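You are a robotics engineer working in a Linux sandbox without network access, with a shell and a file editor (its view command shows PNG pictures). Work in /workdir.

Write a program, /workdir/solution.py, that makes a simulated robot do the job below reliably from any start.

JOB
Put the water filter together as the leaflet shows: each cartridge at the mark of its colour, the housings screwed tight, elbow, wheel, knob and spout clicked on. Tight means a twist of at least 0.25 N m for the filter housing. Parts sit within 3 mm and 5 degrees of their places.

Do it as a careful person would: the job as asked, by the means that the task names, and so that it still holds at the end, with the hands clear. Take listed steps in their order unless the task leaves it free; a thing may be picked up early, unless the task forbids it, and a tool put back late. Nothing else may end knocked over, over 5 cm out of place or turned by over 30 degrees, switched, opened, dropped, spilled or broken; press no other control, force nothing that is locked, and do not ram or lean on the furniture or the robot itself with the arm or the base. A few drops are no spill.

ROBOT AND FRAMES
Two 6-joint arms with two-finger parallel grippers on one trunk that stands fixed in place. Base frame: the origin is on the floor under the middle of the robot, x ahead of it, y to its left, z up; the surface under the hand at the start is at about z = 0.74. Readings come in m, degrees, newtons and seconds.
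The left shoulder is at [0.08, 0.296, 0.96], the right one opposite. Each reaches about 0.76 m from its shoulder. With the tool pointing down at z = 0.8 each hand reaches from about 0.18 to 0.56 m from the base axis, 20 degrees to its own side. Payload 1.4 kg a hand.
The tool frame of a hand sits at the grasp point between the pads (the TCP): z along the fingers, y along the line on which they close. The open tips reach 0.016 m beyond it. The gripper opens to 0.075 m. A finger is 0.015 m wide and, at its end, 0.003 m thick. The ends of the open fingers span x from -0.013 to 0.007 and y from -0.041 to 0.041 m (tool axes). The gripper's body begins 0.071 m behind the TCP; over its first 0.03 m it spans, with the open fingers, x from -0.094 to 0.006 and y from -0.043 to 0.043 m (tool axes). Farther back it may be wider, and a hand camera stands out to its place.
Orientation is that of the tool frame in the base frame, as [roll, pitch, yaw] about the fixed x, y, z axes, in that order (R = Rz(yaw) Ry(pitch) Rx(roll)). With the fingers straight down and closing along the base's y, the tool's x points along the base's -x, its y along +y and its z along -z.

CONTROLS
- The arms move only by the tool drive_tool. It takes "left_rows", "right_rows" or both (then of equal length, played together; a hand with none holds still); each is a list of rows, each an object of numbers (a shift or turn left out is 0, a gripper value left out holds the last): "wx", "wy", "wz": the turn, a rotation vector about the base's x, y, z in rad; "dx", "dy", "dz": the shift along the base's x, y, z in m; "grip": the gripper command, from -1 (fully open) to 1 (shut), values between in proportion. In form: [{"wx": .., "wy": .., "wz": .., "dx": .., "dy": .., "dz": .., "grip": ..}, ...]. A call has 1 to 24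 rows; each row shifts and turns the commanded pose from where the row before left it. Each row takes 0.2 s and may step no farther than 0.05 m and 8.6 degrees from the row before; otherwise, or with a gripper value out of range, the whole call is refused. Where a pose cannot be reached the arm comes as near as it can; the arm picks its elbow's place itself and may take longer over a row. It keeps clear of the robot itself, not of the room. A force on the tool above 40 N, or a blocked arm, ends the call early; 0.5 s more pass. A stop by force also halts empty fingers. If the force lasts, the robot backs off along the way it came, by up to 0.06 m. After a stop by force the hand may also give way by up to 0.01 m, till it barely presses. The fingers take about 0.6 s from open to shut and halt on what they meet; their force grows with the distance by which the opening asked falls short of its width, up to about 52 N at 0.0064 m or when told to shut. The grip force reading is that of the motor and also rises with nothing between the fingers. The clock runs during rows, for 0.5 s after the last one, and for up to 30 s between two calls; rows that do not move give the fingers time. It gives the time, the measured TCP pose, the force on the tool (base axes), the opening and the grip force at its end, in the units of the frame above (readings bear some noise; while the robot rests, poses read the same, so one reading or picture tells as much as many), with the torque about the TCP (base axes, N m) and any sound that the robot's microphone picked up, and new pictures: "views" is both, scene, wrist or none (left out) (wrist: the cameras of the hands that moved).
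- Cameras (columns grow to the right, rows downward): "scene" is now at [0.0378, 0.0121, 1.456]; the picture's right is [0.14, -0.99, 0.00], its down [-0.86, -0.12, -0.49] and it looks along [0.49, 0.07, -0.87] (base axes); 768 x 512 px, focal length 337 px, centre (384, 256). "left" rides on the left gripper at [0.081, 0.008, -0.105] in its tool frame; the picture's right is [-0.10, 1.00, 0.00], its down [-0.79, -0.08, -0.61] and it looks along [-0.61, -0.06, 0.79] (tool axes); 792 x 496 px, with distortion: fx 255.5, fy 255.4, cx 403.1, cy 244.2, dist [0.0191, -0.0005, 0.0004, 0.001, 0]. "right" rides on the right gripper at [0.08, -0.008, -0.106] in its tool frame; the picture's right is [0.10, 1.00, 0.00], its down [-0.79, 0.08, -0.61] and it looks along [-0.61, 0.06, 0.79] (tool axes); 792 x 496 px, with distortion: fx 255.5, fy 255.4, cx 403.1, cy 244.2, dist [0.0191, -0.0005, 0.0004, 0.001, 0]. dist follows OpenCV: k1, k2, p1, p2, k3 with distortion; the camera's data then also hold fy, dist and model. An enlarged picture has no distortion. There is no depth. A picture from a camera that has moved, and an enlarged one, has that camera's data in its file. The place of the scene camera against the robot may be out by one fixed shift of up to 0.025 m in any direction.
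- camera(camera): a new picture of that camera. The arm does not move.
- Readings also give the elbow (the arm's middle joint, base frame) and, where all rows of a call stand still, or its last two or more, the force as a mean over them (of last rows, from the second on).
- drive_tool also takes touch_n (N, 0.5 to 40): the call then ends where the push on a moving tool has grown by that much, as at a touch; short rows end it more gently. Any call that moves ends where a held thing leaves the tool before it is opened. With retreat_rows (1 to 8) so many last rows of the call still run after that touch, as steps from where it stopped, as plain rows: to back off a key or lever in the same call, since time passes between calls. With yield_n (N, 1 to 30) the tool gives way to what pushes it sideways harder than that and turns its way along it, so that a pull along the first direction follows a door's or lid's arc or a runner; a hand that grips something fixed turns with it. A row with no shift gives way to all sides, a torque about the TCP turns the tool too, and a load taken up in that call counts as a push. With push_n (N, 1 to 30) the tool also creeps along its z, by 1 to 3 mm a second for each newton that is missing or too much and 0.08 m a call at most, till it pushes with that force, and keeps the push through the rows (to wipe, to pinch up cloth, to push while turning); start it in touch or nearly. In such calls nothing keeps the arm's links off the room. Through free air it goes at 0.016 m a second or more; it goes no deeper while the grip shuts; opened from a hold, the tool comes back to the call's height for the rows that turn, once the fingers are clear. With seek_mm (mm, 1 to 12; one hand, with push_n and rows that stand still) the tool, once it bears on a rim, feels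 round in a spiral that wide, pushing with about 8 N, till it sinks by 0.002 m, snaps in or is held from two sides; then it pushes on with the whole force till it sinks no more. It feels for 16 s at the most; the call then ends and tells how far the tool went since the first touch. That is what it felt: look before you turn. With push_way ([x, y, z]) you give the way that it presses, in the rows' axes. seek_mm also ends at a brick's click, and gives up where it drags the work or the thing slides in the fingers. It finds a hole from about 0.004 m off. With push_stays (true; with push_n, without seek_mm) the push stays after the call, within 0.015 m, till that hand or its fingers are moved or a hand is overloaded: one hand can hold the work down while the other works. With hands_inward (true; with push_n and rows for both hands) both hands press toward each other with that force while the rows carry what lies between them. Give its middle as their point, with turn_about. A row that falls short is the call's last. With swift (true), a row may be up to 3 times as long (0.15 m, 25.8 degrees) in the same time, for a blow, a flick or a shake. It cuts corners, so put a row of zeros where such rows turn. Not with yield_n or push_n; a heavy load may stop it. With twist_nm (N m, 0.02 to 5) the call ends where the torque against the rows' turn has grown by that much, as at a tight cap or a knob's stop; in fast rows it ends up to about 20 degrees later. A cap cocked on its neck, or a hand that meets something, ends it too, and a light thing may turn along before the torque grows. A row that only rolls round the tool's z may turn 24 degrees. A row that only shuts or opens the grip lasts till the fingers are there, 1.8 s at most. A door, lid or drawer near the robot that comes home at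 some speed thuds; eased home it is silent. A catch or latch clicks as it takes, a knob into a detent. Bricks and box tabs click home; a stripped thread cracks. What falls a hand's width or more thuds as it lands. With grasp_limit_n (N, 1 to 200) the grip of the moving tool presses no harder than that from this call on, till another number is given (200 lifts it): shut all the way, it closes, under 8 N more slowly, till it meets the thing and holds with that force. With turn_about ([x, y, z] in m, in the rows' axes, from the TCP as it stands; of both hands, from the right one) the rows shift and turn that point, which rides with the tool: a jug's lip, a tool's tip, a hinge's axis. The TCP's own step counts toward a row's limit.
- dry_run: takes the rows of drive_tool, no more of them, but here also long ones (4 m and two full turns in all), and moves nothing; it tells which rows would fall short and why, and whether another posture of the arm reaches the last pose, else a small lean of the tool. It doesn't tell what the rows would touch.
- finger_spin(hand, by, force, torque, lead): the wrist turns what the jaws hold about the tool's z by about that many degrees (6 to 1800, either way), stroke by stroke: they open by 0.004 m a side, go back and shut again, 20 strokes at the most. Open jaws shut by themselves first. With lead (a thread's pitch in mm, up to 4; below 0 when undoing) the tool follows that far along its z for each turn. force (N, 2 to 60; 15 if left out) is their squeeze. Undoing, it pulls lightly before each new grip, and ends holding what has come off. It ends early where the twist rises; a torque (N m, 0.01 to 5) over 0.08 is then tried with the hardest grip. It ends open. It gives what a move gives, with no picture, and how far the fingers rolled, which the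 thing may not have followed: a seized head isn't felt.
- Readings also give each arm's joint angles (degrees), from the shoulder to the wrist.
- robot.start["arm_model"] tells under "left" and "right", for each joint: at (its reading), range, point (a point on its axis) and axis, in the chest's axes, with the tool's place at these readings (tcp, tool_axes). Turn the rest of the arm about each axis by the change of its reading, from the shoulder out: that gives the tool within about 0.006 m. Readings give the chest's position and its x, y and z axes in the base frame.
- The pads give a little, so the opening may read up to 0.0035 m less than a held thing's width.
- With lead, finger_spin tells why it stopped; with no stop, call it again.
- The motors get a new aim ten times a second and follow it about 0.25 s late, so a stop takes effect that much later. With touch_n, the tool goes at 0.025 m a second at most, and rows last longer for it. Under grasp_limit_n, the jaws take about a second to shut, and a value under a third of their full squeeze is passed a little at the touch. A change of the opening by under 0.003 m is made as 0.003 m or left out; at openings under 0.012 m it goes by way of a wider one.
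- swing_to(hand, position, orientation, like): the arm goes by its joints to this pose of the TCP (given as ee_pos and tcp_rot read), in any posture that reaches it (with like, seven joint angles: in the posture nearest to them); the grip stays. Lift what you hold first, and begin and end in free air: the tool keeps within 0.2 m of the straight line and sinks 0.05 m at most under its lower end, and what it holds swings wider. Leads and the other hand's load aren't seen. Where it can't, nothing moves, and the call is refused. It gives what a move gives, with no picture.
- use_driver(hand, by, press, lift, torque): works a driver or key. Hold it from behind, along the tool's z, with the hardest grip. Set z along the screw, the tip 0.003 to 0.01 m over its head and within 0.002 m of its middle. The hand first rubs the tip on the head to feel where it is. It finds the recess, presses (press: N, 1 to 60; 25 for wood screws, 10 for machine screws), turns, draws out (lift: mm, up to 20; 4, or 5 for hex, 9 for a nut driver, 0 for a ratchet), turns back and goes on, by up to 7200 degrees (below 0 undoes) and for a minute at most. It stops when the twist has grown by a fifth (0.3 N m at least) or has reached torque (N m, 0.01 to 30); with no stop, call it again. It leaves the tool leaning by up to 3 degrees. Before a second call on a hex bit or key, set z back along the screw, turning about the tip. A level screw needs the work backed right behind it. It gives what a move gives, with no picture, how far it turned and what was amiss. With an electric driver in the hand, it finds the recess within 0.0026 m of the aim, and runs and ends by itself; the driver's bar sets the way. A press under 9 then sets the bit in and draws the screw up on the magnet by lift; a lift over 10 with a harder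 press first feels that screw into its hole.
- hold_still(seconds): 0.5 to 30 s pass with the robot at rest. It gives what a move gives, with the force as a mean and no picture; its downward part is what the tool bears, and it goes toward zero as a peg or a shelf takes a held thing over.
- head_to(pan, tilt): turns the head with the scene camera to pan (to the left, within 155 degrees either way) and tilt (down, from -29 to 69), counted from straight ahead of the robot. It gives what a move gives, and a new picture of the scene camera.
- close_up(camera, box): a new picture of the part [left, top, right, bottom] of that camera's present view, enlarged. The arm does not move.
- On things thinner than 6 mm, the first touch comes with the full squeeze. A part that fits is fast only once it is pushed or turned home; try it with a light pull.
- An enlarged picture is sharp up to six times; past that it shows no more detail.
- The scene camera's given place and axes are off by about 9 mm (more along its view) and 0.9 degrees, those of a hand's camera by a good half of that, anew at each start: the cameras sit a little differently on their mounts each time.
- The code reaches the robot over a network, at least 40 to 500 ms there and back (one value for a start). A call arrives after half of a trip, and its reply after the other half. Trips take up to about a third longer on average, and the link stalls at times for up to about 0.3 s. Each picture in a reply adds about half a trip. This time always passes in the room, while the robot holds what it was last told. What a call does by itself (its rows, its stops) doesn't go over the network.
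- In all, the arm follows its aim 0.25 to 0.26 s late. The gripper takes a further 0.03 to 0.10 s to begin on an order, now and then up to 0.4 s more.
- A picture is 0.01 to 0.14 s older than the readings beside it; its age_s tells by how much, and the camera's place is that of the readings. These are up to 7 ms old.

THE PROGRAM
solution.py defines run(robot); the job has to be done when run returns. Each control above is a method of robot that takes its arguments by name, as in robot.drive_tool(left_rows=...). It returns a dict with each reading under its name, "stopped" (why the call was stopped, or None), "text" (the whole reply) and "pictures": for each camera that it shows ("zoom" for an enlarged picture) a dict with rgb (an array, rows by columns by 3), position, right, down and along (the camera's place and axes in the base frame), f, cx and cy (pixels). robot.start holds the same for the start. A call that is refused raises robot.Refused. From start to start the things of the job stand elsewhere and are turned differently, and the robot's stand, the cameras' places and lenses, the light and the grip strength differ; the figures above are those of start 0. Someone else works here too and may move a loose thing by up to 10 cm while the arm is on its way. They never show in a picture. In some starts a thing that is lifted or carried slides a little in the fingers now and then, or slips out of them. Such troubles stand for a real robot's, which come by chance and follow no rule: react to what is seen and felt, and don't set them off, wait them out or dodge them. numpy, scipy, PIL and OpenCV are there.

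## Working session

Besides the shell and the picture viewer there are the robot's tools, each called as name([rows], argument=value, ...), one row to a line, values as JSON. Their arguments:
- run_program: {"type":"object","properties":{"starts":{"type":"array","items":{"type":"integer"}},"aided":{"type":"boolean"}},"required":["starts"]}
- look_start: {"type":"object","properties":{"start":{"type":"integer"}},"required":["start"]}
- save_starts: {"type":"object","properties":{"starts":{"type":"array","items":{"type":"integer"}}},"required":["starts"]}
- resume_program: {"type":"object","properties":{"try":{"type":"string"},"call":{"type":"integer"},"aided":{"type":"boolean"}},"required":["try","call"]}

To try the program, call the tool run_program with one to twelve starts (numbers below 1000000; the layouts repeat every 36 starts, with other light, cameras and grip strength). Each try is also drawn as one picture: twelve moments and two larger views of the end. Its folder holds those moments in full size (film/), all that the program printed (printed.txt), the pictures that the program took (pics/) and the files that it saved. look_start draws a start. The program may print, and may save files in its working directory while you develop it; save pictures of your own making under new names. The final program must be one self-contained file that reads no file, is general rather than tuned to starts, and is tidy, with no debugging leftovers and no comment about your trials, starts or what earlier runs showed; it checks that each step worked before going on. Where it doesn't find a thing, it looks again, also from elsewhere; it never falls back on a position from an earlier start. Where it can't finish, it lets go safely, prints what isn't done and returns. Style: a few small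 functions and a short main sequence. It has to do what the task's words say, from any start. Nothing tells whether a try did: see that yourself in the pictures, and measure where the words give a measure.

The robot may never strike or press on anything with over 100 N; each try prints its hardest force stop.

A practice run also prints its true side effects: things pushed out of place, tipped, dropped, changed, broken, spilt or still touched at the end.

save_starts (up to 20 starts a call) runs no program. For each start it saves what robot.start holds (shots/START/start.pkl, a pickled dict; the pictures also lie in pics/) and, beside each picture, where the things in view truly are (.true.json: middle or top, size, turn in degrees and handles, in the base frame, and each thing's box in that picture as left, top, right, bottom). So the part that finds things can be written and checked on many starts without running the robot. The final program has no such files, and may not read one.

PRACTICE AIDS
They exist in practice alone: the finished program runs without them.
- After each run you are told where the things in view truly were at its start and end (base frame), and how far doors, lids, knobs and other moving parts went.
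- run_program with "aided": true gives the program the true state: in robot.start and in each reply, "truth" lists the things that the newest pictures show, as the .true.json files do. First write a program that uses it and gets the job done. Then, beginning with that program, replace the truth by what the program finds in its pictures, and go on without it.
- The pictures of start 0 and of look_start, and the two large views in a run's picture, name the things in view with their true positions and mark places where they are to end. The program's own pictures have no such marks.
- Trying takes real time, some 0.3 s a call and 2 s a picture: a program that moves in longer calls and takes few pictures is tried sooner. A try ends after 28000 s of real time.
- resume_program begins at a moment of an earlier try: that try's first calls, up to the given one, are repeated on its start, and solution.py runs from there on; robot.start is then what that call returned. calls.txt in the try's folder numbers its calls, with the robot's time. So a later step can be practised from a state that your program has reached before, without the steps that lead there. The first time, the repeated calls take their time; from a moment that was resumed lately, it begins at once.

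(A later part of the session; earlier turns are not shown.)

```bash
cd /workdir && cat exp/full.py exp/tail.py exp/devhooks.py tmp/t18.py tmp/t76.py tmp/ed.py tmp/lg.sh; cat tmp/plan_all.txt | cut -c1-400
```

```text
def run(robot):
    cell, todo, first = resume(robot)
    try:
        if cell is None:
            cell = Cell(robot)
            DEV['draw'] = False
            for arm in cell.arms:
                persist(cell, calibrate, arm)
            persist(cell, survey, cell)
            read_marks(cell)
            DEV['draw'] = True
            todo = [(i, cell.things.index(s[1])) for i, s in enumerate(steps(cell))]
        plan = steps(cell)
        for i, j in todo[first:]:
            checkpoint(cell, todo, i)
            say('=== STEP', i, cell.things[j].kind.name)
            persist(cell, mount, plan[i][0], cell.things[j], plan[i][2])
    except Setback as trouble:
        print(f"Stopped: {trouble}.")
    with suppress(Setback):
        persist(cell, stand_back, cell)
    undone = [thing.kind.name for thing in cell.things if thing.kind.grips and not thing.fast]
    print("Not mounted: " + ", ".join(undone) if undone else "The water filter is put together.", 'setbacks', DEV.get('setbacks', 0))
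    if cell.base.local is not None:
        snap(cell.head, apply(cell.base.X, lattice((-.2, .2), (-.06, .06), (0, .2))), 'end')


def run(robot):
    cell = Cell(robot)
    DEV['draw'] = False
    for arm in cell.arms:
        persist(cell, calibrate, arm)
    persist(cell, survey, cell)
    DEV['draw'] = True
    plan = steps(cell)
    for kind, seat in [(HOUSING, shift(x, 0, DECK + 4)) for x in NECKS] + [(KNOB, shift(160, -28, DECK))]:
        ghost = Thing(cell, kind)
        ghost.local, ghost.carrier, ghost.fast = seat, cell.base, True
        cell.things.append(ghost)
    for i in (9, 12):
        say('=== STEP', i, plan[i][1].kind.name)
        try:
            persist(cell, mount, *plan[i])
        except Setback as trouble:
            print(f"Stopped: {trouble}.")
    persist(cell, stand_back, cell)
    snap(cell.head, apply(cell.base.X, lattice((-.2, .2), (-.06, .06), (0, .2))), 'end')
    print(cell.elbow.fast, cell.spout.fast, true_turn(), 'setbacks', DEV.get('setbacks', 0))
    pickle.dump(([(t.local, t.carrier is not None) for t in cell.things], cell.head.mount), open('tail.pkl', 'wb'))


# ---- dev hooks
import sys, time, pickle, traceback
np.set_printoptions(precision=2, suppress=True, linewidth=220)
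LOG, FITS, DEV = [], [], dict(n=0, draw=True, t=0.0, truth={})
_log = open('log.txt', 'w')
def say(*a):
    print('[%d %.0fs]' % (len(LOG), DEV['t']), *a, file=_log, flush=True)
def true_turn():
    t = DEV.get('yaws', {})
    return 'TRUE %s' % {k[-5:]: (round((t[k] - t['filter base'] + 180) % 360 - 180, 1), DEV['tilts'][k]) for k in t if k[-5:] in ('elbow', 'spout') and 'filter base' in t}
def desc(T):
    h = np.cross(T[:3, 1], UP)
    return 'h%.0f l%.0f' % (bearing(h) / DEG, math.atan2(T[:3, 2] @ unit(h), -T[2, 2]) / DEG)
def state(arm, thing, seat, tag=''):
    X = inv(thing.cell.base.X) @ thing.X
    say(tag, 'off', (X - seat)[:3, 3] / MM, 'tilt', rotvec(X[:3, :3] @ seat[:3, :3].T) / DEG, 'F', arm.force, 'M', arm.torque, 'w %.1f' % (arm.width / MM))
def snap(eye, points, name, border=0.03):
    v = eye.zoom(np.atleast_2d(points), border, 0.1 * MM); cv2.imwrite('f%04d_%s.jpg' % (len(LOG), name), v.rgb[:, :, ::-1]); return v
def snap_whole(*eyes):
    DEV['setbacks'] = DEV.get('setbacks', 0) + 1
    for eye in eyes: cv2.imwrite('f%04d_whole_%s.jpg' % (len(LOG), eye.name), eye.whole().rgb[:, :, ::-1])
def checkpoint(cell, todo, i):
    meta = lambda p: {**p, 'rgb': p['rgb'].shape}
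    owner = lambda t: None if t.carrier is None else 'base'
    st = dict(things=[(t.local, owner(t)) for t in cell.things], fast=[t.fast for t in cell.things], todo=todo, i=i, outline=cell.outline, order=[cell.things.index(c) for c in cell.cartridges],
              arms=[(a.errors, a.sightings, a.aim, a.mount, meta(a.picture)) for a in cell.arms], head=(cell.head.mount, meta(cell.head.picture)), n=len(LOG), t=DEV['t'])
    pickle.dump(st, open('ck%02d.pkl' % i, 'wb')); say('checkpoint', i, 'call', len(LOG))
def resume(robot):
    if not robot.start['time_s']: return None, None, 0
    st = pickle.load(open('/workdir/resume.pkl', 'rb')); assert abs(st['t'] - robot.start['time_s']) < 0.5, (st['t'], robot.start['time_s'])
    full = lambda p: {**p, 'rgb': np.zeros(p['rgb'], np.uint8)}
    robot.start = dict(robot.start, pictures=dict(left=full(st['arms'][0][4]), right=full(st['arms'][1][4]), scene=full(st['head'][1])))
    cell = Cell(robot); cell.outline = st['outline']; cell.head.mount, cell.head.level_known = st['head'][0], True
    for a, x in zip(cell.arms, st['arms']): a.errors, a.sightings, a.aim, a.mount = x[:4]
    for t, (local, owner) in zip(cell.things, st['things']): t.local, t.carrier = local, cell.base if owner else None
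    for t, f in zip(cell.things, st['fast']): t.fast = f
    cell.cartridges = [cell.things[k] for k in st['order']]; LOG.extend([None] * st['n']); DEV['t'] = st['t']
    return cell, st['todo'], st['i']
def start_no():
    import os, re
    say(os.getcwd()); return int(re.findall(r'\d+', os.getcwd())[-1])
def ready(robot, arms=(0, 1)):
    cell = Cell(robot); d = DEV['draw']; DEV['draw'] = False
    for arm in cell.arms: park(arm, (Shape(box((150, 900), (-800, 800), (0, 920))), np.eye(4)))
    survey(cell)
    for i in arms: calibrate(cell.arms[i]); park(cell.arms[i])
    dumpcell('ready.pkl'); DEV['draw'] = d; return cell
class Recorder:
    def __init__(s, r):
        s._r, s.start, s.Refused = r, r.start, r.Refused; s._truth(r.start)
    def _truth(s, r):
        t = r.get('truth')
        if t:
            DEV['truth'] = t
            for x in (t['things'] if isinstance(t, dict) else t): DEV.setdefault('yaws', {})[x['name']] = x.get('yaw'); DEV.setdefault('tilts', {})[x['name']] = x.get('tilt')
    def __getattr__(s, name):
        def call(**k):
            r = getattr(s._r, name)(**k)
            LOG.append((name, k, {a: b for a, b in r.items() if a != 'pictures'}))
            DEV['t'] = r.get('time_s') or DEV['t']; s._truth(r)
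            extra = [k for k in r if not k.startswith(('left', 'right', 'chest', 'head')) and k not in ('stops so far', 'stopped', 'text', 'time_s', 'pictures', 'truth')]
            if name not in ('camera','close_up','head_to') and (r.get('stopped') or extra): say('  !!', name, r.get('stopped'), {k: r[k] for k in extra if not k.startswith('stopped')})
            return r
        return call
def overlay(view, shape, X, name):
    im = view.rgb[:, :, ::-1].copy()
    t = Trace(view, shape, X, X[:3, 3], gap=5); o, c = t.match(2)
    for uv, oo, cc in zip(t.uv, o, c):
        cv2.circle(im, tuple((uv * 8).round().astype(int)), 8, (0, 255, 0) if abs(oo) < 1.3 and cc > .3 else (0, 0, 255), -1, cv2.LINE_AA, 3)
    cv2.putText(im, name, (5, 20), 0, .7, (0, 255, 255), 2)
    cv2.imwrite('f%04d_%s.jpg' % (len(LOG), name.split()[0]), im)
_Fit = Fit.__init__
def _fit(self, shape, guess, views, pivot, spread, rough=True):
    _Fit(self, shape, guess, views, pivot, spread, rough)
    self.shape, self.views, self.guess = shape, views, guess
Fit.__init__ = _fit
def report(fit, name):
    if fit is None: return say(name, 'no fit')
    s = step_between(fit.guess, fit.X, fit.pivot)
    say('  fit', name, 'share %.2f n %d' % (fit.share, fit.count), 'at', fit.X[:3, 3] / MM, 'step', s[:3] / MM, s[3:] / DEG, 'sd', np.sqrt(np.diag(fit.covariance))[:3] / MM)
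    if DEV.get('keep'): FITS.append((name, [(v.picture, v.T) for v in fit.views], fit.X, fit.share))
    if DEV['draw'] and not (name.startswith('strayed') and fit.share > 0.6): overlay(fit.views[0], fit.shape, fit.X, '%s %.2f' % (name.replace(' ', '_'), fit.share))
_find = Cell.find
def _find2(self, thing, eye, view):
    t = time.process_time(); fit = _find(self, thing, eye, view); report(fit, 'find ' + thing.kind.name); return fit
Cell.find = _find2
_sight = Arm.sight
def _sight2(self, fit, *a, **k):
    _sight(self, fit, *a, **k); report(fit, 'sight ' + self.name)
Arm.sight = _sight2
_cfit = Cell.fit
def _cfit2(self, thing, *a, **k):
    fit = _cfit(self, thing, *a, **k)
    if sys._getframe(1).f_code.co_name not in ('<genexpr>', '<listcomp>', 'find'): report(fit, sys._getframe(1).f_code.co_name + ' ' + thing.kind.name)
    return fit
Cell.fit = _cfit2
_cinit = Cell.__init__
def _cinit2(self, robot):
    _cinit(self, robot); DEV['cell'] = self
Cell.__init__ = _cinit2
def dumpcell(name='cell.pkl'):
    c = DEV['cell']
    pickle.dump(([(t.kind.name, None if t.local is None else t.X) for t in c.things], [(a.errors, a.q, a.width, a.mount) for a in c.arms], c.outline), open(name, 'wb'))
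_run = run
def run(robot):
    try: _run(Recorder(robot))
    except Exception:
        say(traceback.format_exc()); print(traceback.format_exc()[-600:])
    if 'cell' in DEV: dumpcell()
    if FITS: pickle.dump(FITS, open('fits.pkl', 'wb'))
    pickle.dump(LOG, open('log.pkl', 'wb')); say('cpu', time.process_time())
exec(open('/workdir/tmp/dev.py').read())
only=os.environ.get('ONLY','')
for n in map(int,sys.argv[1:]):
    cell=truthcell(n);out=[];t0=time.time()
    flip=cell.base.X[1,0]>0;necks=[shift(x,0,DECK) for x in NECKS];o=necks[::-1] if flip else necks
    S=[(r,raised(s,.0215),4) for r,s in zip(cell.rings,necks)]+[(c,s,24) for c,s in list(zip(cell.cartridges,necks))[::1 if flip else -1]]+[(h,raised(s,.012),80) for h,s in zip(cell.housings,o)]
    S+=[(cell.elbow,shift(-170,28,DECK)@pose(rz(math.pi)),14),(cell.wheel,shift(-170,-28,DECK),8),(cell.knob,shift(160,-28,DECK),12),(cell.spout,shift(160,30,DECK)@pose(rz(-math.pi/2)),22)]
    for th,seat,rise in S:
        if th.local is None: continue
        txt=th.kind.name[:5]+':';t1=time.time()
        if not only or th.kind.name[:5] in only:
          p=Plan(th,seat,rise*MM+0.012)
          try:
            for k in range(5):
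                arm,way,T=p.take();txt+=f' {arm.name[0]} '+desc(T)
                th.put(T@inv(way.T));th.carrier=arm;th.local=inv(T)@th.local;arm.held=th;arm.way=way
                final,X=p.bring(arm);txt+='>'+desc(X@inv(th.local))
                arm.held=None;th.put(X)
                if final:break
            if th.kind is HOUSING:
                arm,way,a=stroke(th,CAP_GRIPS,-120*DEG);txt+=' S %s %s %.0f'%(arm.name[0],desc(th.X@way.T),a/DEG)
            elif not th.kind.round:
                A=swivels(th,seat);yaw=bearing((inv(cell.base.X@seat)@th.X)[:3,0]);left=-min(A,key=lambda a:abs(wrap(a-yaw))+0.01*abs(a))
                while abs(left)>0.1:
                    arm,way,a=stroke(th,SWIVEL_GRIPS,left);txt+=' S %s %s @%.0f %.0f'%(arm.name[0],desc(th.X@way.T),way.at[0]/MM,a/DEG);left-=a;th.put(th.X@pose(rz(a)))
                if th.kind is SPOUT:
                    arm,way=best_hold(th,th.kind.grips);txt+=' P %s %s @%.0f'%(arm.name[0],desc(th.X@way.T),way.at[2]/MM)
                    arm=min(cell.arms, key=lambda arm: norm(FOOT[arm.name] - th.middle));txt+=' L%d'%len(lookouts(arm,apply(th.X,SPOUT.corners),3,cell.chance))
          except Setback as e: txt+=' FAIL '+str(e)[:18]
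          out.append(txt+' %.0fs'%(time.time()-t1))
        th.put(cell.base.X@seat@(shift(0,0,-8) if th.kind is HOUSING else shift(0,0,-21.5) if th.kind is RING else np.eye(4)),cell.base)
    print(n,cell.base.X[:2,3],'%.0f'%(bearing(cell.base.X[:3,0])/DEG),' | '.join(out),flush=True)
import resource;print("peak MB",resource.getrusage(resource.RUSAGE_SELF).ru_maxrss//1024)
exec(open('/workdir/tmp/dev.py').read())
d=np.arange(0.5,0.8,0.001)
for name,z,pad,leans in (('cart',68,(-3,0),(45,60,68)),('cart',78,(0,10),(60,65,70,75)),('cart',82,(2,11),(60,65,70,75,80)),('housing lying',28,(-3,0),(30,40,45,50)),('housing lying',28,(0,10),(30,40,45,50,55))):
    for l in leans:
        w=grips((0,0,z),pad,36,[l])[0];T=pose(p=np.c_[d+0.06,0*d+.3,0*d+TABLE])@w.T
        m=margin(inverse('left',T));pts=apply(T[0],PROBES);tight=(LEEWAY[:-7]/(pts[:,2]-TABLE-PROBE_RADII).clip(1e-5)).max()
        print(name,z,pad,l,'reach %.0f (m>0: %.0f, straight %.0f)'%(d[m>.05].max()*1000,d[m>0].max()*1000,d[m>-.1].max()*1000),'tight %.1f'%tight)

def sub(f,a,b):
    f='/workdir/src/'+f+'.py' if '/' not in f else f
    s=open(f).read(); assert s.count(a)==1,(f,a,s.count(a)); open(f,'w').write(s.replace(a,b))
def between(f,a,b,new):
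    f='/workdir/src/'+f+'.py' if '/' not in f else f
    s=open(f).read(); i=s.index(a); j=s.index(b,i) if b else len(s); open(f,'w').write(s[:i]+new+s[j:])
#!/bin/bash
grep -v "fit \(find\|sight\)" /workdir/runs/$1/log.txt | cut -c1-${W:-200}
0 [0.54 0.16] -102 ring: l h2 l20>h3 l20 0s | ring: l h2 l20>h-12 l20 0s | ring: l h2 l20>h-12 l20 1s | green: l h31 l45>h-27 l45 0s | black: l h16 l45>h-12 l45 0s | white: l h-6 l45>h3 l45 0s | housi: r h81 l15>h90 l15 l h-90 l-30>h3 l60 S l h63 l50 -120 5s | housi: r h-63 l-30>h48 l60 S l h48 l50 -120 0s | housi: r h-15 l0>h18 l90 S l h33 l40 -120 6s | elbow: l h93 l-0>h-0 l-0 r h90 l48>h-65 l-4
1 [0.59 0.12] 99 ring: l h-4 l40>h-21 l40 0s | ring: l h-4 l30>h-21 l30 0s | ring: l h-4 l30>h-6 l30 0s | white: l h4 l45>h-21 l45 0s | black: l h6 l60>h-21 l60 0s | green: l h36 l45>h-6 l45 0s | housi: r h-11 l0>h24 l90 S l h39 l50 -107 0s | housi: r h95 l-30>h39 l60 S l h24 l50 -93 0s | housi: r h91 l-31>h24 l60 S l h9 l50 -67 0s | elbow: l h-62 l-35>h4 l55 0s | wheel: l h-1 l0>h-30 l0 r h60 l40
2 [0.53 0.14] -84 ring: l h2 l20>h-9 l20 0s | ring: l h2 l20>h-9 l20 1s | ring: l h2 l30>h-24 l30 1s | green: l h31 l45>h-24 l45 0s | black: l h28 l45>h-24 l45 0s | white: l h14 l45>h-9 l45 0s | housi: l h-15 l30>h111 l-60 S l h51 l50 -120 0s | housi: r h-17 l-0>h-120 l0 r h60 l-30>h51 l60 S l h36 l50 -120 7s | housi: r h-40 l30>h90 l30 l h-90 l-30>h6 l60 S l h21 l40 -93 7s | elbow: l h9 l-0>h-0 l
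3 [ 0.53 -0.05] -90 ring: r h63 l40>h45 l40 0s | ring: r h63 l20>h45 l20 0s | ring: r h78 l20>h15 l20 0s | green: l h18 l60>h-45 l60 0s | black: l h3 l60>h-30 l60 0s | white: l h-24 l45>h-30 l45 0s | housi: r h94 l-31>h45 l60 S l h30 l50 -120 0s | housi: r h69 l-30>h30 l60 S r h90 l50 -120 0s | housi: r h-9 l15>h-60 l15 r h-60 l-30>h15 l60 S r h75 l50 -120 7s | elbow: l h80 l0>h-0 l-0 l h-90 l-35>
4 [0.49 0.16] -93 ring: l h-107 l10>h-3 l10 0s | ring: l h-107 l10>h-18 l10 1s | ring: l h-107 l10>h-18 l10 1s | green: l h57 l30>h-33 l30 0s | black: l h37 l45>h-18 l45 0s | white: l h20 l45>h-3 l45 0s | housi: l h-50 l45>h-3 l45 S l h57 l40 -120 1s | housi: r h4 l-15>h60 l-15 r h-120 l-30>h42 l60 S l h42 l40 -120 7s | housi: r h-31 l-15>h90 l-15 r h-90 l-30>h42 l60 S l h27 l40 -120 8s | elbow: l
5 [ 0.59 -0.  ] -75 ring: l h-2 l30>h-15 l30 0s | ring: l h-2 l40>h-30 l40 0s | ring: r h-2 l40>h15 l40 0s | green: l h19 l60>h-30 l60 0s | black: l h9 l60>h-30 l60 0s | white: l h-1 l60>h-15 l60 0s | housi: r h3 l60>h30 l60 S l h30 l50 -107 0s | housi: r h19 l0>h60 l0 r h-120 l-30>h30 l60 S l h15 l50 -80 8s | housi: r h-70 l-16>h30 l75 S r h60 l50 -80 0s | elbow: l h-35 l45>h-30 l45 l h60 l48>h11
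6 [0.57 0.01] 85 ring: r h5 l30>h25 l30 0s | ring: r h5 l30>h25 l30 0s | ring: l h5 l30>h-20 l30 0s | white: l h-37 l60>h-35 l60 0s | black: l h-11 l60>h-35 l60 0s | green: l h4 l45>h-20 l45 0s | housi: r h11 l60>h40 l60 S l h25 l50 -93 0s | housi: r h-62 l-16>h10 l75 S r h70 l50 -80 0s | housi: r h-76 l30>h-95 l-60 S r h85 l50 -120 0s | elbow: l h-18 l15>h0 l15 l h90 l-35>h-10 l55 9s | wheel: r h
7 [ 0.56 -0.02] 87 ring: r h-6 l20>h12 l20 1s | ring: r h-6 l30>h27 l30 0s | ring: l h-96 l30>h-18 l30 0s | white: l h0 l60>h-48 l60 0s | black: l h8 l60>h-33 l60 0s | green: l h1 l45>h-33 l45 0s | housi: r h-39 l-15>h12 l75 S l h27 l50 -107 0s | housi: r h-30 l-15>h12 l75 S r h72 l50 -93 0s | housi: r h-7 l-0>h-18 l90 S r h72 l50 -107 0s | elbow: r h85 l30>h-0 l30 r h-90 l-35>h-8 l55 9s | wheel: 
8 [0.45 0.11] -91 ring: l h-72 l10>h-16 l10 1s | ring: l h-72 l10>h-31 l10 1s | ring: l h-87 l10>h-31 l10 1s | green: l h36 l30>h-31 l30 0s | black: l h4 l45>h-31 l45 0s | white: l h5 l45>h-16 l45 0s | housi: r h-80 l-15>h14 l75 S l h44 l30 -120 0s | housi: r h-125 l-30>h44 l60 S l h29 l40 -120 1s | housi: r h103 l-15>h29 l75 S l h29 l40 -120 1s | elbow: l h-96 l-35>h-5 l55 l h-90 l-15>h89 l-15 7s
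9 [0.55 0.12] 74 ring: l h1 l20>h-16 l20 0s | ring: l h1 l20>h-16 l20 0s | ring: l h1 l20>h-1 l20 1s | white: l h27 l45>h-31 l45 0s | black: l h16 l45>h-16 l45 0s | green: l h35 l45>h-16 l45 0s | housi: l h-75 l30>h104 l-60 S l h44 l50 -120 0s | housi: r h-72 l-30>h44 l60 S l h44 l50 -120 0s | housi: r h9 l45>h29 l45 S l h29 l50 -120 0s | elbow: l h-20 l0>h30 l-0 l h120 l-35>h-21 l55 8s | wheel: l
```

```bash
cd /workdir && cat src/geom.py tmp/dev.py && python tmp/t76.py
```

```text
import copy
import itertools
import math
from contextlib import suppress
from functools import partial

import cv2
import numpy as np
from scipy.optimize import least_squares
from scipy.spatial import ConvexHull
from scipy.spatial.transform import Rotation

# ---------------------------------------------------------------- geometry (most of it also takes stacks)

UP = np.array([0.0, 0.0, 1.0])
MM, DEG = 0.001, math.pi / 180
TABLE = 0.74
inv = np.linalg.inv


def norm(v):
    return np.linalg.norm(v, axis=-1)


def unit(v):
    v = np.asarray(v, float)
    return v / (norm(v)[..., None] + 1e-12)


def about(axis, angle):
    angle, i, j = np.asarray(angle, float), (axis + 1) % 3, (axis + 2) % 3
    R = np.zeros(angle.shape + (3, 3))
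    R[..., axis, axis] = 1
    R[..., i, i] = R[..., j, j] = np.cos(angle)
    R[..., j, i], R[..., i, j] = np.sin(angle), -np.sin(angle)
    return R


rx, ry, rz = (partial(about, axis) for axis in range(3))


def rot(w):
    return cv2.Rodrigues(np.asarray(w, float))[0]


def rotvec(R):
    return Rotation.from_matrix(R).as_rotvec()


def pose(R=np.eye(3), p=(0, 0, 0)):
    p = np.asarray(p, float)
    T = np.zeros(np.broadcast_shapes(R.shape[:-2], p.shape[:-1]) + (4, 4))
    T[..., :3, :3], T[..., :3, 3], T[..., 3, 3] = R, p, 1
    return T


def shift(x, y, z):
    """A shift given in mm."""
    return pose(p=np.array([x, y, z]) * MM)


def raised(T, height):
    return pose(p=UP * height) @ T


def upright(T):
    """Pose T without its tilt."""
    return pose(rz(bearing(T[:3, 0])), T[:3, 3])


def apply(T, points):
    points = np.asarray(points, float)
    return points @ T[..., :3, :3].swapaxes(-1, -2) + (T[..., :3, 3] if points.ndim == 1 else T[..., None, :3, 3])


def nudged(T, step, pivot):
    """T shifted by step[:3] and turned by step[3:] about the pivot."""
    R = rot(step[3:])
    return pose(R, pivot + step[:3] - R @ pivot) @ T


def step_between(A, B, pivot):
    """The step with which nudged() takes A to B."""
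    D = B @ inv(A)
    moved = np.einsum("...ij,...j->...i", D[..., :3, :3], pivot) + D[..., :3, 3]
    return np.concatenate([moved - pivot, rotvec(D[..., :3, :3])], -1)


def wrap(a):
    return (a + math.pi) % (2 * math.pi) - math.pi


def bearing(v):
    return np.arctan2(v[..., 1], v[..., 0])


def angle_between(a, b):
    return math.atan2(norm(np.cross(a, b)), np.dot(a, b))


def turn_onto(a, b):
    """The shortest rotation that takes direction a to direction b."""
    return rot(unit(np.cross(a, b) + 1e-9) * angle_between(a, b))


def circle(count):
    return np.arange(count) * 2 * math.pi / count


def tool_axes(heading, lean=0.0):
    """Fingers down and closing level, their tips leaning towards the heading, away from the camera."""
    return rz(heading) @ ry(-np.asarray(lean)) @ np.diag([-1.0, 1.0, -1.0])


# ---------------------------------------------------------------- arm kinematics

SIDE = {"left": 1, "right": -1}
FOOT = {hand: np.array([0.06, 0.3 * side, 0.96]) for hand, side in SIDE.items()}
UPPER, FORE, FORE_BEND = 0.264, math.hypot(0.245, 0.06), math.atan2(0.06, 0.245)
WRIST, HAND = 0.074, np.array([0.044, 0.0, 0.1663])
TOOL0 = np.array([[0.0, 0, 1], [0, 1, 0], [-1, 0, 0]])
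Q_LOW = np.radians([-140, -88, 2, -88, -88, -118])
Q_HIGH = np.radians([140, 118, 175, 88, 88, 118])


def forward(hand, q):
    """The tool's pose, and a point and the axis of each joint."""
    q = np.moveaxis(q, -1, 0)
    A = rz(q[0])
    shoulder = FOOT[hand] + 0.02 * A[..., 0]
    elbow = shoulder + UPPER * (A @ ry(q[1]))[..., 2]
    B = A @ ry(q[1] + q[2] - math.pi / 2)
    wrist = elbow + B @ [0.245, 0, 0.06]
    C = B @ ry(q[3])
    cross = wrist + WRIST * C[..., 0]
    R = C @ rz(q[4]) @ rx(q[5]) @ TOOL0
    points = np.stack([shoulder - 0.02 * A[..., 0], shoulder, elbow, wrist, cross, cross], -2)
    axes = np.stack([A[..., 2], A[..., 1], A[..., 1], A[..., 1], C[..., 2], R[..., 2]], -2)
    return pose(R, cross + R @ HAND), points, axes


def inverse(hand, T):
    """Joint angles for a tool pose, elbow up; beyond the arm's length the elbow comes out straight."""
    R = T[..., :3, :3]
    w = T[..., :3, 3] - R @ HAND - FOOT[hand]
    heading = bearing(w)
    M = rz(-heading) @ R @ TOOL0.T
    pitch = np.arctan2(-M[..., 2, 0], M[..., 0, 0])
    r = norm(w[..., :2]) - 0.02 - WRIST * np.cos(pitch)
    z = w[..., 2] + WRIST * np.sin(pitch)
    bend = np.arccos(((r * r + z * z - UPPER ** 2 - FORE ** 2) / (2 * UPPER * FORE)).clip(-1, 1))
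    shoulder = np.arctan2(r, z) - np.arctan2(FORE * np.sin(bend), UPPER + FORE * np.cos(bend))
    elbow = bend + FORE_BEND
    return np.stack([heading, shoulder, elbow, wrap(pitch - shoulder - elbow + math.pi / 2),
                     np.arcsin(M[..., 1, 0].clip(-1, 1)), np.arctan2(-M[..., 1, 2], M[..., 1, 1])], -1)


def margin(q):
    """How far (rad) the nearest joint is from its stop, or the elbow from straight."""
    return np.minimum(np.minimum(q - Q_LOW, Q_HIGH - q).min(-1), (q[..., 2] - FORE_BEND) * 0.5 - 0.12)


def torques(hand, q, force, point):
    """The joint torques that exert a force at a point of the tool."""
    T, points, axes = forward(hand, q)
    return (np.cross(apply(T, point)[..., None, :] - points, force) * axes).sum(-1)


def pose_of(reading, hand):
    R = Rotation.from_euler("xyz", reading[hand + "_tcp_rot"], degrees=True).as_matrix()
    return pose(R, reading[hand + "_ee_pos"])
import json,pickle,glob,sys,time,os
for f in ('geom','vision','parts','arm','survey','plan','work','job'):
    if os.path.exists(f'/workdir/src/{f}.py'): exec(compile(open(f'/workdir/src/{f}.py').read(),f,'exec'))
sys.path.insert(0,'/workdir/tmp')
from mont import mont
np.set_printoptions(precision=2,suppress=True,linewidth=200)
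def loadpic(f):
    p=json.load(open(f.replace('.png','.json')));p['rgb']=cv2.imread(f)[:,:,::-1].copy();return p
def loadview(f):
    p=loadpic(f);return View(p,camera_pose(p))
def draw(view,shape,X,im=None,k=1):
    t=Trace(view,shape,X,X[:3,3],gap=5)
    if im is None:
        im=view.rgb[:,:,::-1].copy()
        if k!=1: im=cv2.resize(im,None,fx=k,fy=k,interpolation=cv2.INTER_CUBIC)
    o,c=t.match(2)
    for uv,oo,cc in zip(t.uv,o,c):
        cv2.circle(im,tuple((((uv+0.5)*k-0.5)*8).round().astype(int)),8,(0,255,0) if abs(oo)<1.3 and cc>.3 else (0,0,255),-1,cv2.LINE_AA,3)
    return im
from scipy.spatial import cKDTree
def bundle(maker,D,keys,views,Xs,iters=8,spread=doubt(8,2.5),reaches=None,guess=None,sig=2.0):
    D=dict(D);Xs=list(Xs);guess=guess or list(Xs)
    for it in range(iters):
        reach=(reaches or [12,10,8,6,4,3,2,2,2,2,2,2])[it]
        S=maker(D);Ss=[maker({**D,k:D[k]+0.01}) for k in keys]
        H=np.eye(len(keys))/sig**2;g=np.zeros(len(keys));keep=[];res=[]
        for i,v in enumerate(views):
            piv=Xs[i][:3,3]
            t=Trace(v,S,Xs[i],piv);o,c=t.match(reach)
            Jd=np.zeros((len(o),len(keys)))
            for j,s in enumerate(Ss):
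                t2=Trace(v,s,Xs[i],piv)
                d,ix=cKDTree(np.c_[t2.points,t2.normal*1e-3]).query(np.c_[t.points,t.normal*1e-3])
                Jd[:,j]=np.where(d<1e-4,((t2.uv[ix]-t.uv)*t.normal).sum(1)/0.01,0)
            w=c/(1+(o/(0.5*reach))**2)**2
            P=np.linalg.inv(spread@spread.T)
            A=t.J.T@(t.J*w[:,None])+P;Bm=t.J.T@(Jd*w[:,None]);b=t.J.T@(w*o)-P@step_between(guess[i],Xs[i],piv)
            Ai=np.linalg.inv(A)
            H+=Jd.T@(Jd*w[:,None])-Bm.T@Ai@Bm;g+=Jd.T@(w*o)-Bm.T@Ai@b
            keep.append((Ai,Bm,b,piv));res.append(np.mean((abs(o)<1)&(c>.3)))
        dd=np.linalg.solve(H,g)
        for j,k in enumerate(keys):D[k]+=dd[j]
        for i,(Ai,Bm,b,piv) in enumerate(keep): Xs[i]=nudged(Xs[i],Ai@(b-Bm@dd),piv)
    sd=np.sqrt(np.diag(np.linalg.inv(H)))
    print('share',np.array(res));print(', '.join('%s=%.2f(%.2f)'%(k,D[k],s) for k,s in zip(keys,sd)))
    return D,Xs
class Fake:
    def __init__(s,n): s.start=pickle.load(open(f'/workdir/shots/{n}/start.pkl','rb'))
def fakecell(n,run=None):
    cell=Cell(Fake(n))
    if run:
        th,ar=pickle.load(open(f'/workdir/runs/{run}/cell.pkl','rb'))[:2]
        for t,(_,X) in zip(cell.things,th): t.local=X
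    for arm in cell.arms:
        arm.q=arm.aim=arm.joints(pose(tool_axes(1.4*SIDE[arm.name]),(0.12,0.58*SIDE[arm.name],1.0)))
    return cell

def truthcell(n):
    cell=fakecell(n);th={}
    for c in ('scene','left','right'):
        for t in json.load(open(f'/workdir/shots/{n}/pics/000_{c}.true.json'))['things']: th[(t['name'],tuple(t['centre']))]=t
    names={'filter base':[cell.base],'sealing ring':list(cell.rings),'sediment cartridge':cell.cartridges[:1],'carbon cartridge':cell.cartridges[1:2],'mineral cartridge':cell.cartridges[2:],
      'filter housing':list(cell.housings),'inlet elbow':[cell.elbow],'month wheel':[cell.wheel],'flow knob':[cell.knob],'swan neck spout':[cell.spout],'seal rest':[cell.rest],'spout block':[cell.block],'water filter leaflet':[cell.leaflet]}
    for (name,c),t in th.items():
        x=names[name].pop(0);k=x.kind;yaw=t['yaw']*DEG;c=np.array(c)
        if k is SPOUT:
            d=rz(yaw-math.pi/2)[:,0];x.local=pose(rz(yaw-math.pi/2),(c-0.0415*d)*[1,1,0]+UP*TABLE)@shift(-1.3,0,4)@pose(ry(4*DEG));continue
        if k is LEAFLET: x.local=pose(rz(yaw),c*[1,1,0]+UP*TABLE)@shift(0,-96,0);continue
        if t['tilt']>45 and k is ELBOW:
            lie=k.lies[1];assert lie[2,1]<-.9;R=rz(yaw+math.pi)
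        elif t['tilt']>45:
            lie=k.lies[1];R=rz(yaw-bearing(lie[:3,2]))
        else: lie=k.lies[0];R=rz(yaw)
        x.local=pose(R,c*[1,1,0]+UP*(TABLE+(0.014 if k is RING else 0)))@lie
    if cell.block.local is None and cell.spout.local is not None: cell.block.local=pose(p=cell.spout.X[:3,3]*[1,1,0]+UP*TABLE)
    if cell.leaflet.local is None: cell.leaflet.local=pose(rz(-math.pi/2),cell.base.X[:3,3]+[0.17,0,0])
    cell.outline=ConvexHull([(0.21,0.74),(0.21,-0.57),(0.93,0.74),(0.93,-0.57)]).equations
    return cell

def loadcell(run,name='cell.pkl'):
    cell=fakecell(int(run.split('start')[1])%36);th,ar,cell.outline=pickle.load(open(f'/workdir/runs/{run}/{name}','rb'))
    for t,(_,X) in zip(cell.things,th): t.local=X
    for a,x in zip(cell.arms,ar): a.errors,a.q,a.width,a.mount=x;a.aim=a.q
    return cell
def desc(T):
    h = np.cross(T[:3, 1], UP)
    return 'h%.0f l%.0f' % (bearing(h) / DEG, math.atan2(T[:3, 2] @ unit(h), -T[2, 2]) / DEG)
import re
def runpics(run):
    """call number -> picture file"""
    L=pickle.load(open(f'/workdir/runs/{run}/log.pkl','rb'))
    calls=[i+1 for i,l in enumerate(L) if l and l[0] in('camera','close_up','head_to')]
    files=sorted(glob.glob(f'/workdir/runs/{run}/pics/*.png'),key=lambda f:int(os.path.basename(f).split('_')[0]))
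    files=[f for f in files if not os.path.basename(f).startswith('000')]
    assert len(files)==len(calls),(len(files),len(calls))
    return L,dict(zip(calls,files))
def runview(cell,L,P,n):
    """view of call n with calibrated pose"""
    name,k,r=L[n-1];cam=k['camera'];p=loadpic(P[n])
    last=next(l[2] for l in L[:n][::-1] if l and l[0]=='drive_tool')
    for a in cell.arms:a.note(last)
    eye=cell.head if cam=='scene' else cell.arms[cam=='right']
    return eye,View(p,camera_pose(p)@cell.head.mount if cam=='scene' else eye.camera(),eye.screens())
def ckcell(run,i):
    st=pickle.load(open(f'/workdir/runs/{run}/ck%02d.pkl'%i,'rb'));cell=fakecell(int(run.split('start')[1])%36)
    cell.outline=st['outline'];cell.head.mount=st['head'][0]
    for a,x in zip(cell.arms,st['arms']): a.errors,a.sightings,a.aim,a.mount=x[:4];a.q=a.aim;a.picture={**x[4],'rgb':np.zeros(x[4]['rgb'],np.uint8)}
    for t,(l,o) in zip(cell.things,st['things']): t.local,t.carrier=l,cell.base if o else None
    return cell
cart 68 (-3, 0) 45 reach 667 (m>0: 671, straight 674) tight 0.2
cart 68 (-3, 0) 60 reach 716 (m>0: 720, straight 723) tight 0.4
cart 68 (-3, 0) 68 reach 735 (m>0: 739, straight 743) tight 1.5
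cart 78 (0, 10) 60 reach 723 (m>0: 726, straight 730) tight 0.3
cart 78 (0, 10) 65 reach 737 (m>0: 740, straight 744) tight 0.4
cart 78 (0, 10) 70 reach 748 (m>0: 752, straight 756) tight 0.6
cart 78 (0, 10) 75 reach 757 (m>0: 761, straight 765) tight 2.0
cart 82 (2, 11) 60 reach 722 (m>0: 726, straight 730) tight 0.2
cart 82 (2, 11) 65 reach 737 (m>0: 740, straight 744) tight 0.3
cart 82 (2, 11) 70 reach 749 (m>0: 752, straight 756) tight 0.5
cart 82 (2, 11) 75 reach 758 (m>0: 762, straight 766) tight 1.0
cart 82 (2, 11) 80 reach 765 (m>0: 769, straight 773) tight 1148.0
housing lying 28 (-3, 0) 30 reach 612 (m>0: 615, straight 619) tight 0.2
housing lying 28 (-3, 0) 40 reach 651 (m>0: 655, straight 658) tight 0.3
housing lying 28 (-3, 0) 45 reach 669 (m>0: 673, straight 677) tight 0.4
housing lying 28 (-3, 0) 50 reach 686 (m>0: 690, straight 693) tight 0.9
housing lying 28 (0, 10) 30 reach 613 (m>0: 617, straight 621) tight 0.2
housing lying 28 (0, 10) 40 reach 655 (m>0: 658, straight 662) tight 0.2
housing lying 28 (0, 10) 45 reach 674 (m>0: 678, straight 681) tight 0.3
housing lying 28 (0, 10) 50 reach 692 (m>0: 695, straight 699) tight 0.5
housing lying 28 (0, 10) 55 reach 708 (m>0: 712, straight 715) tight 1.3
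```

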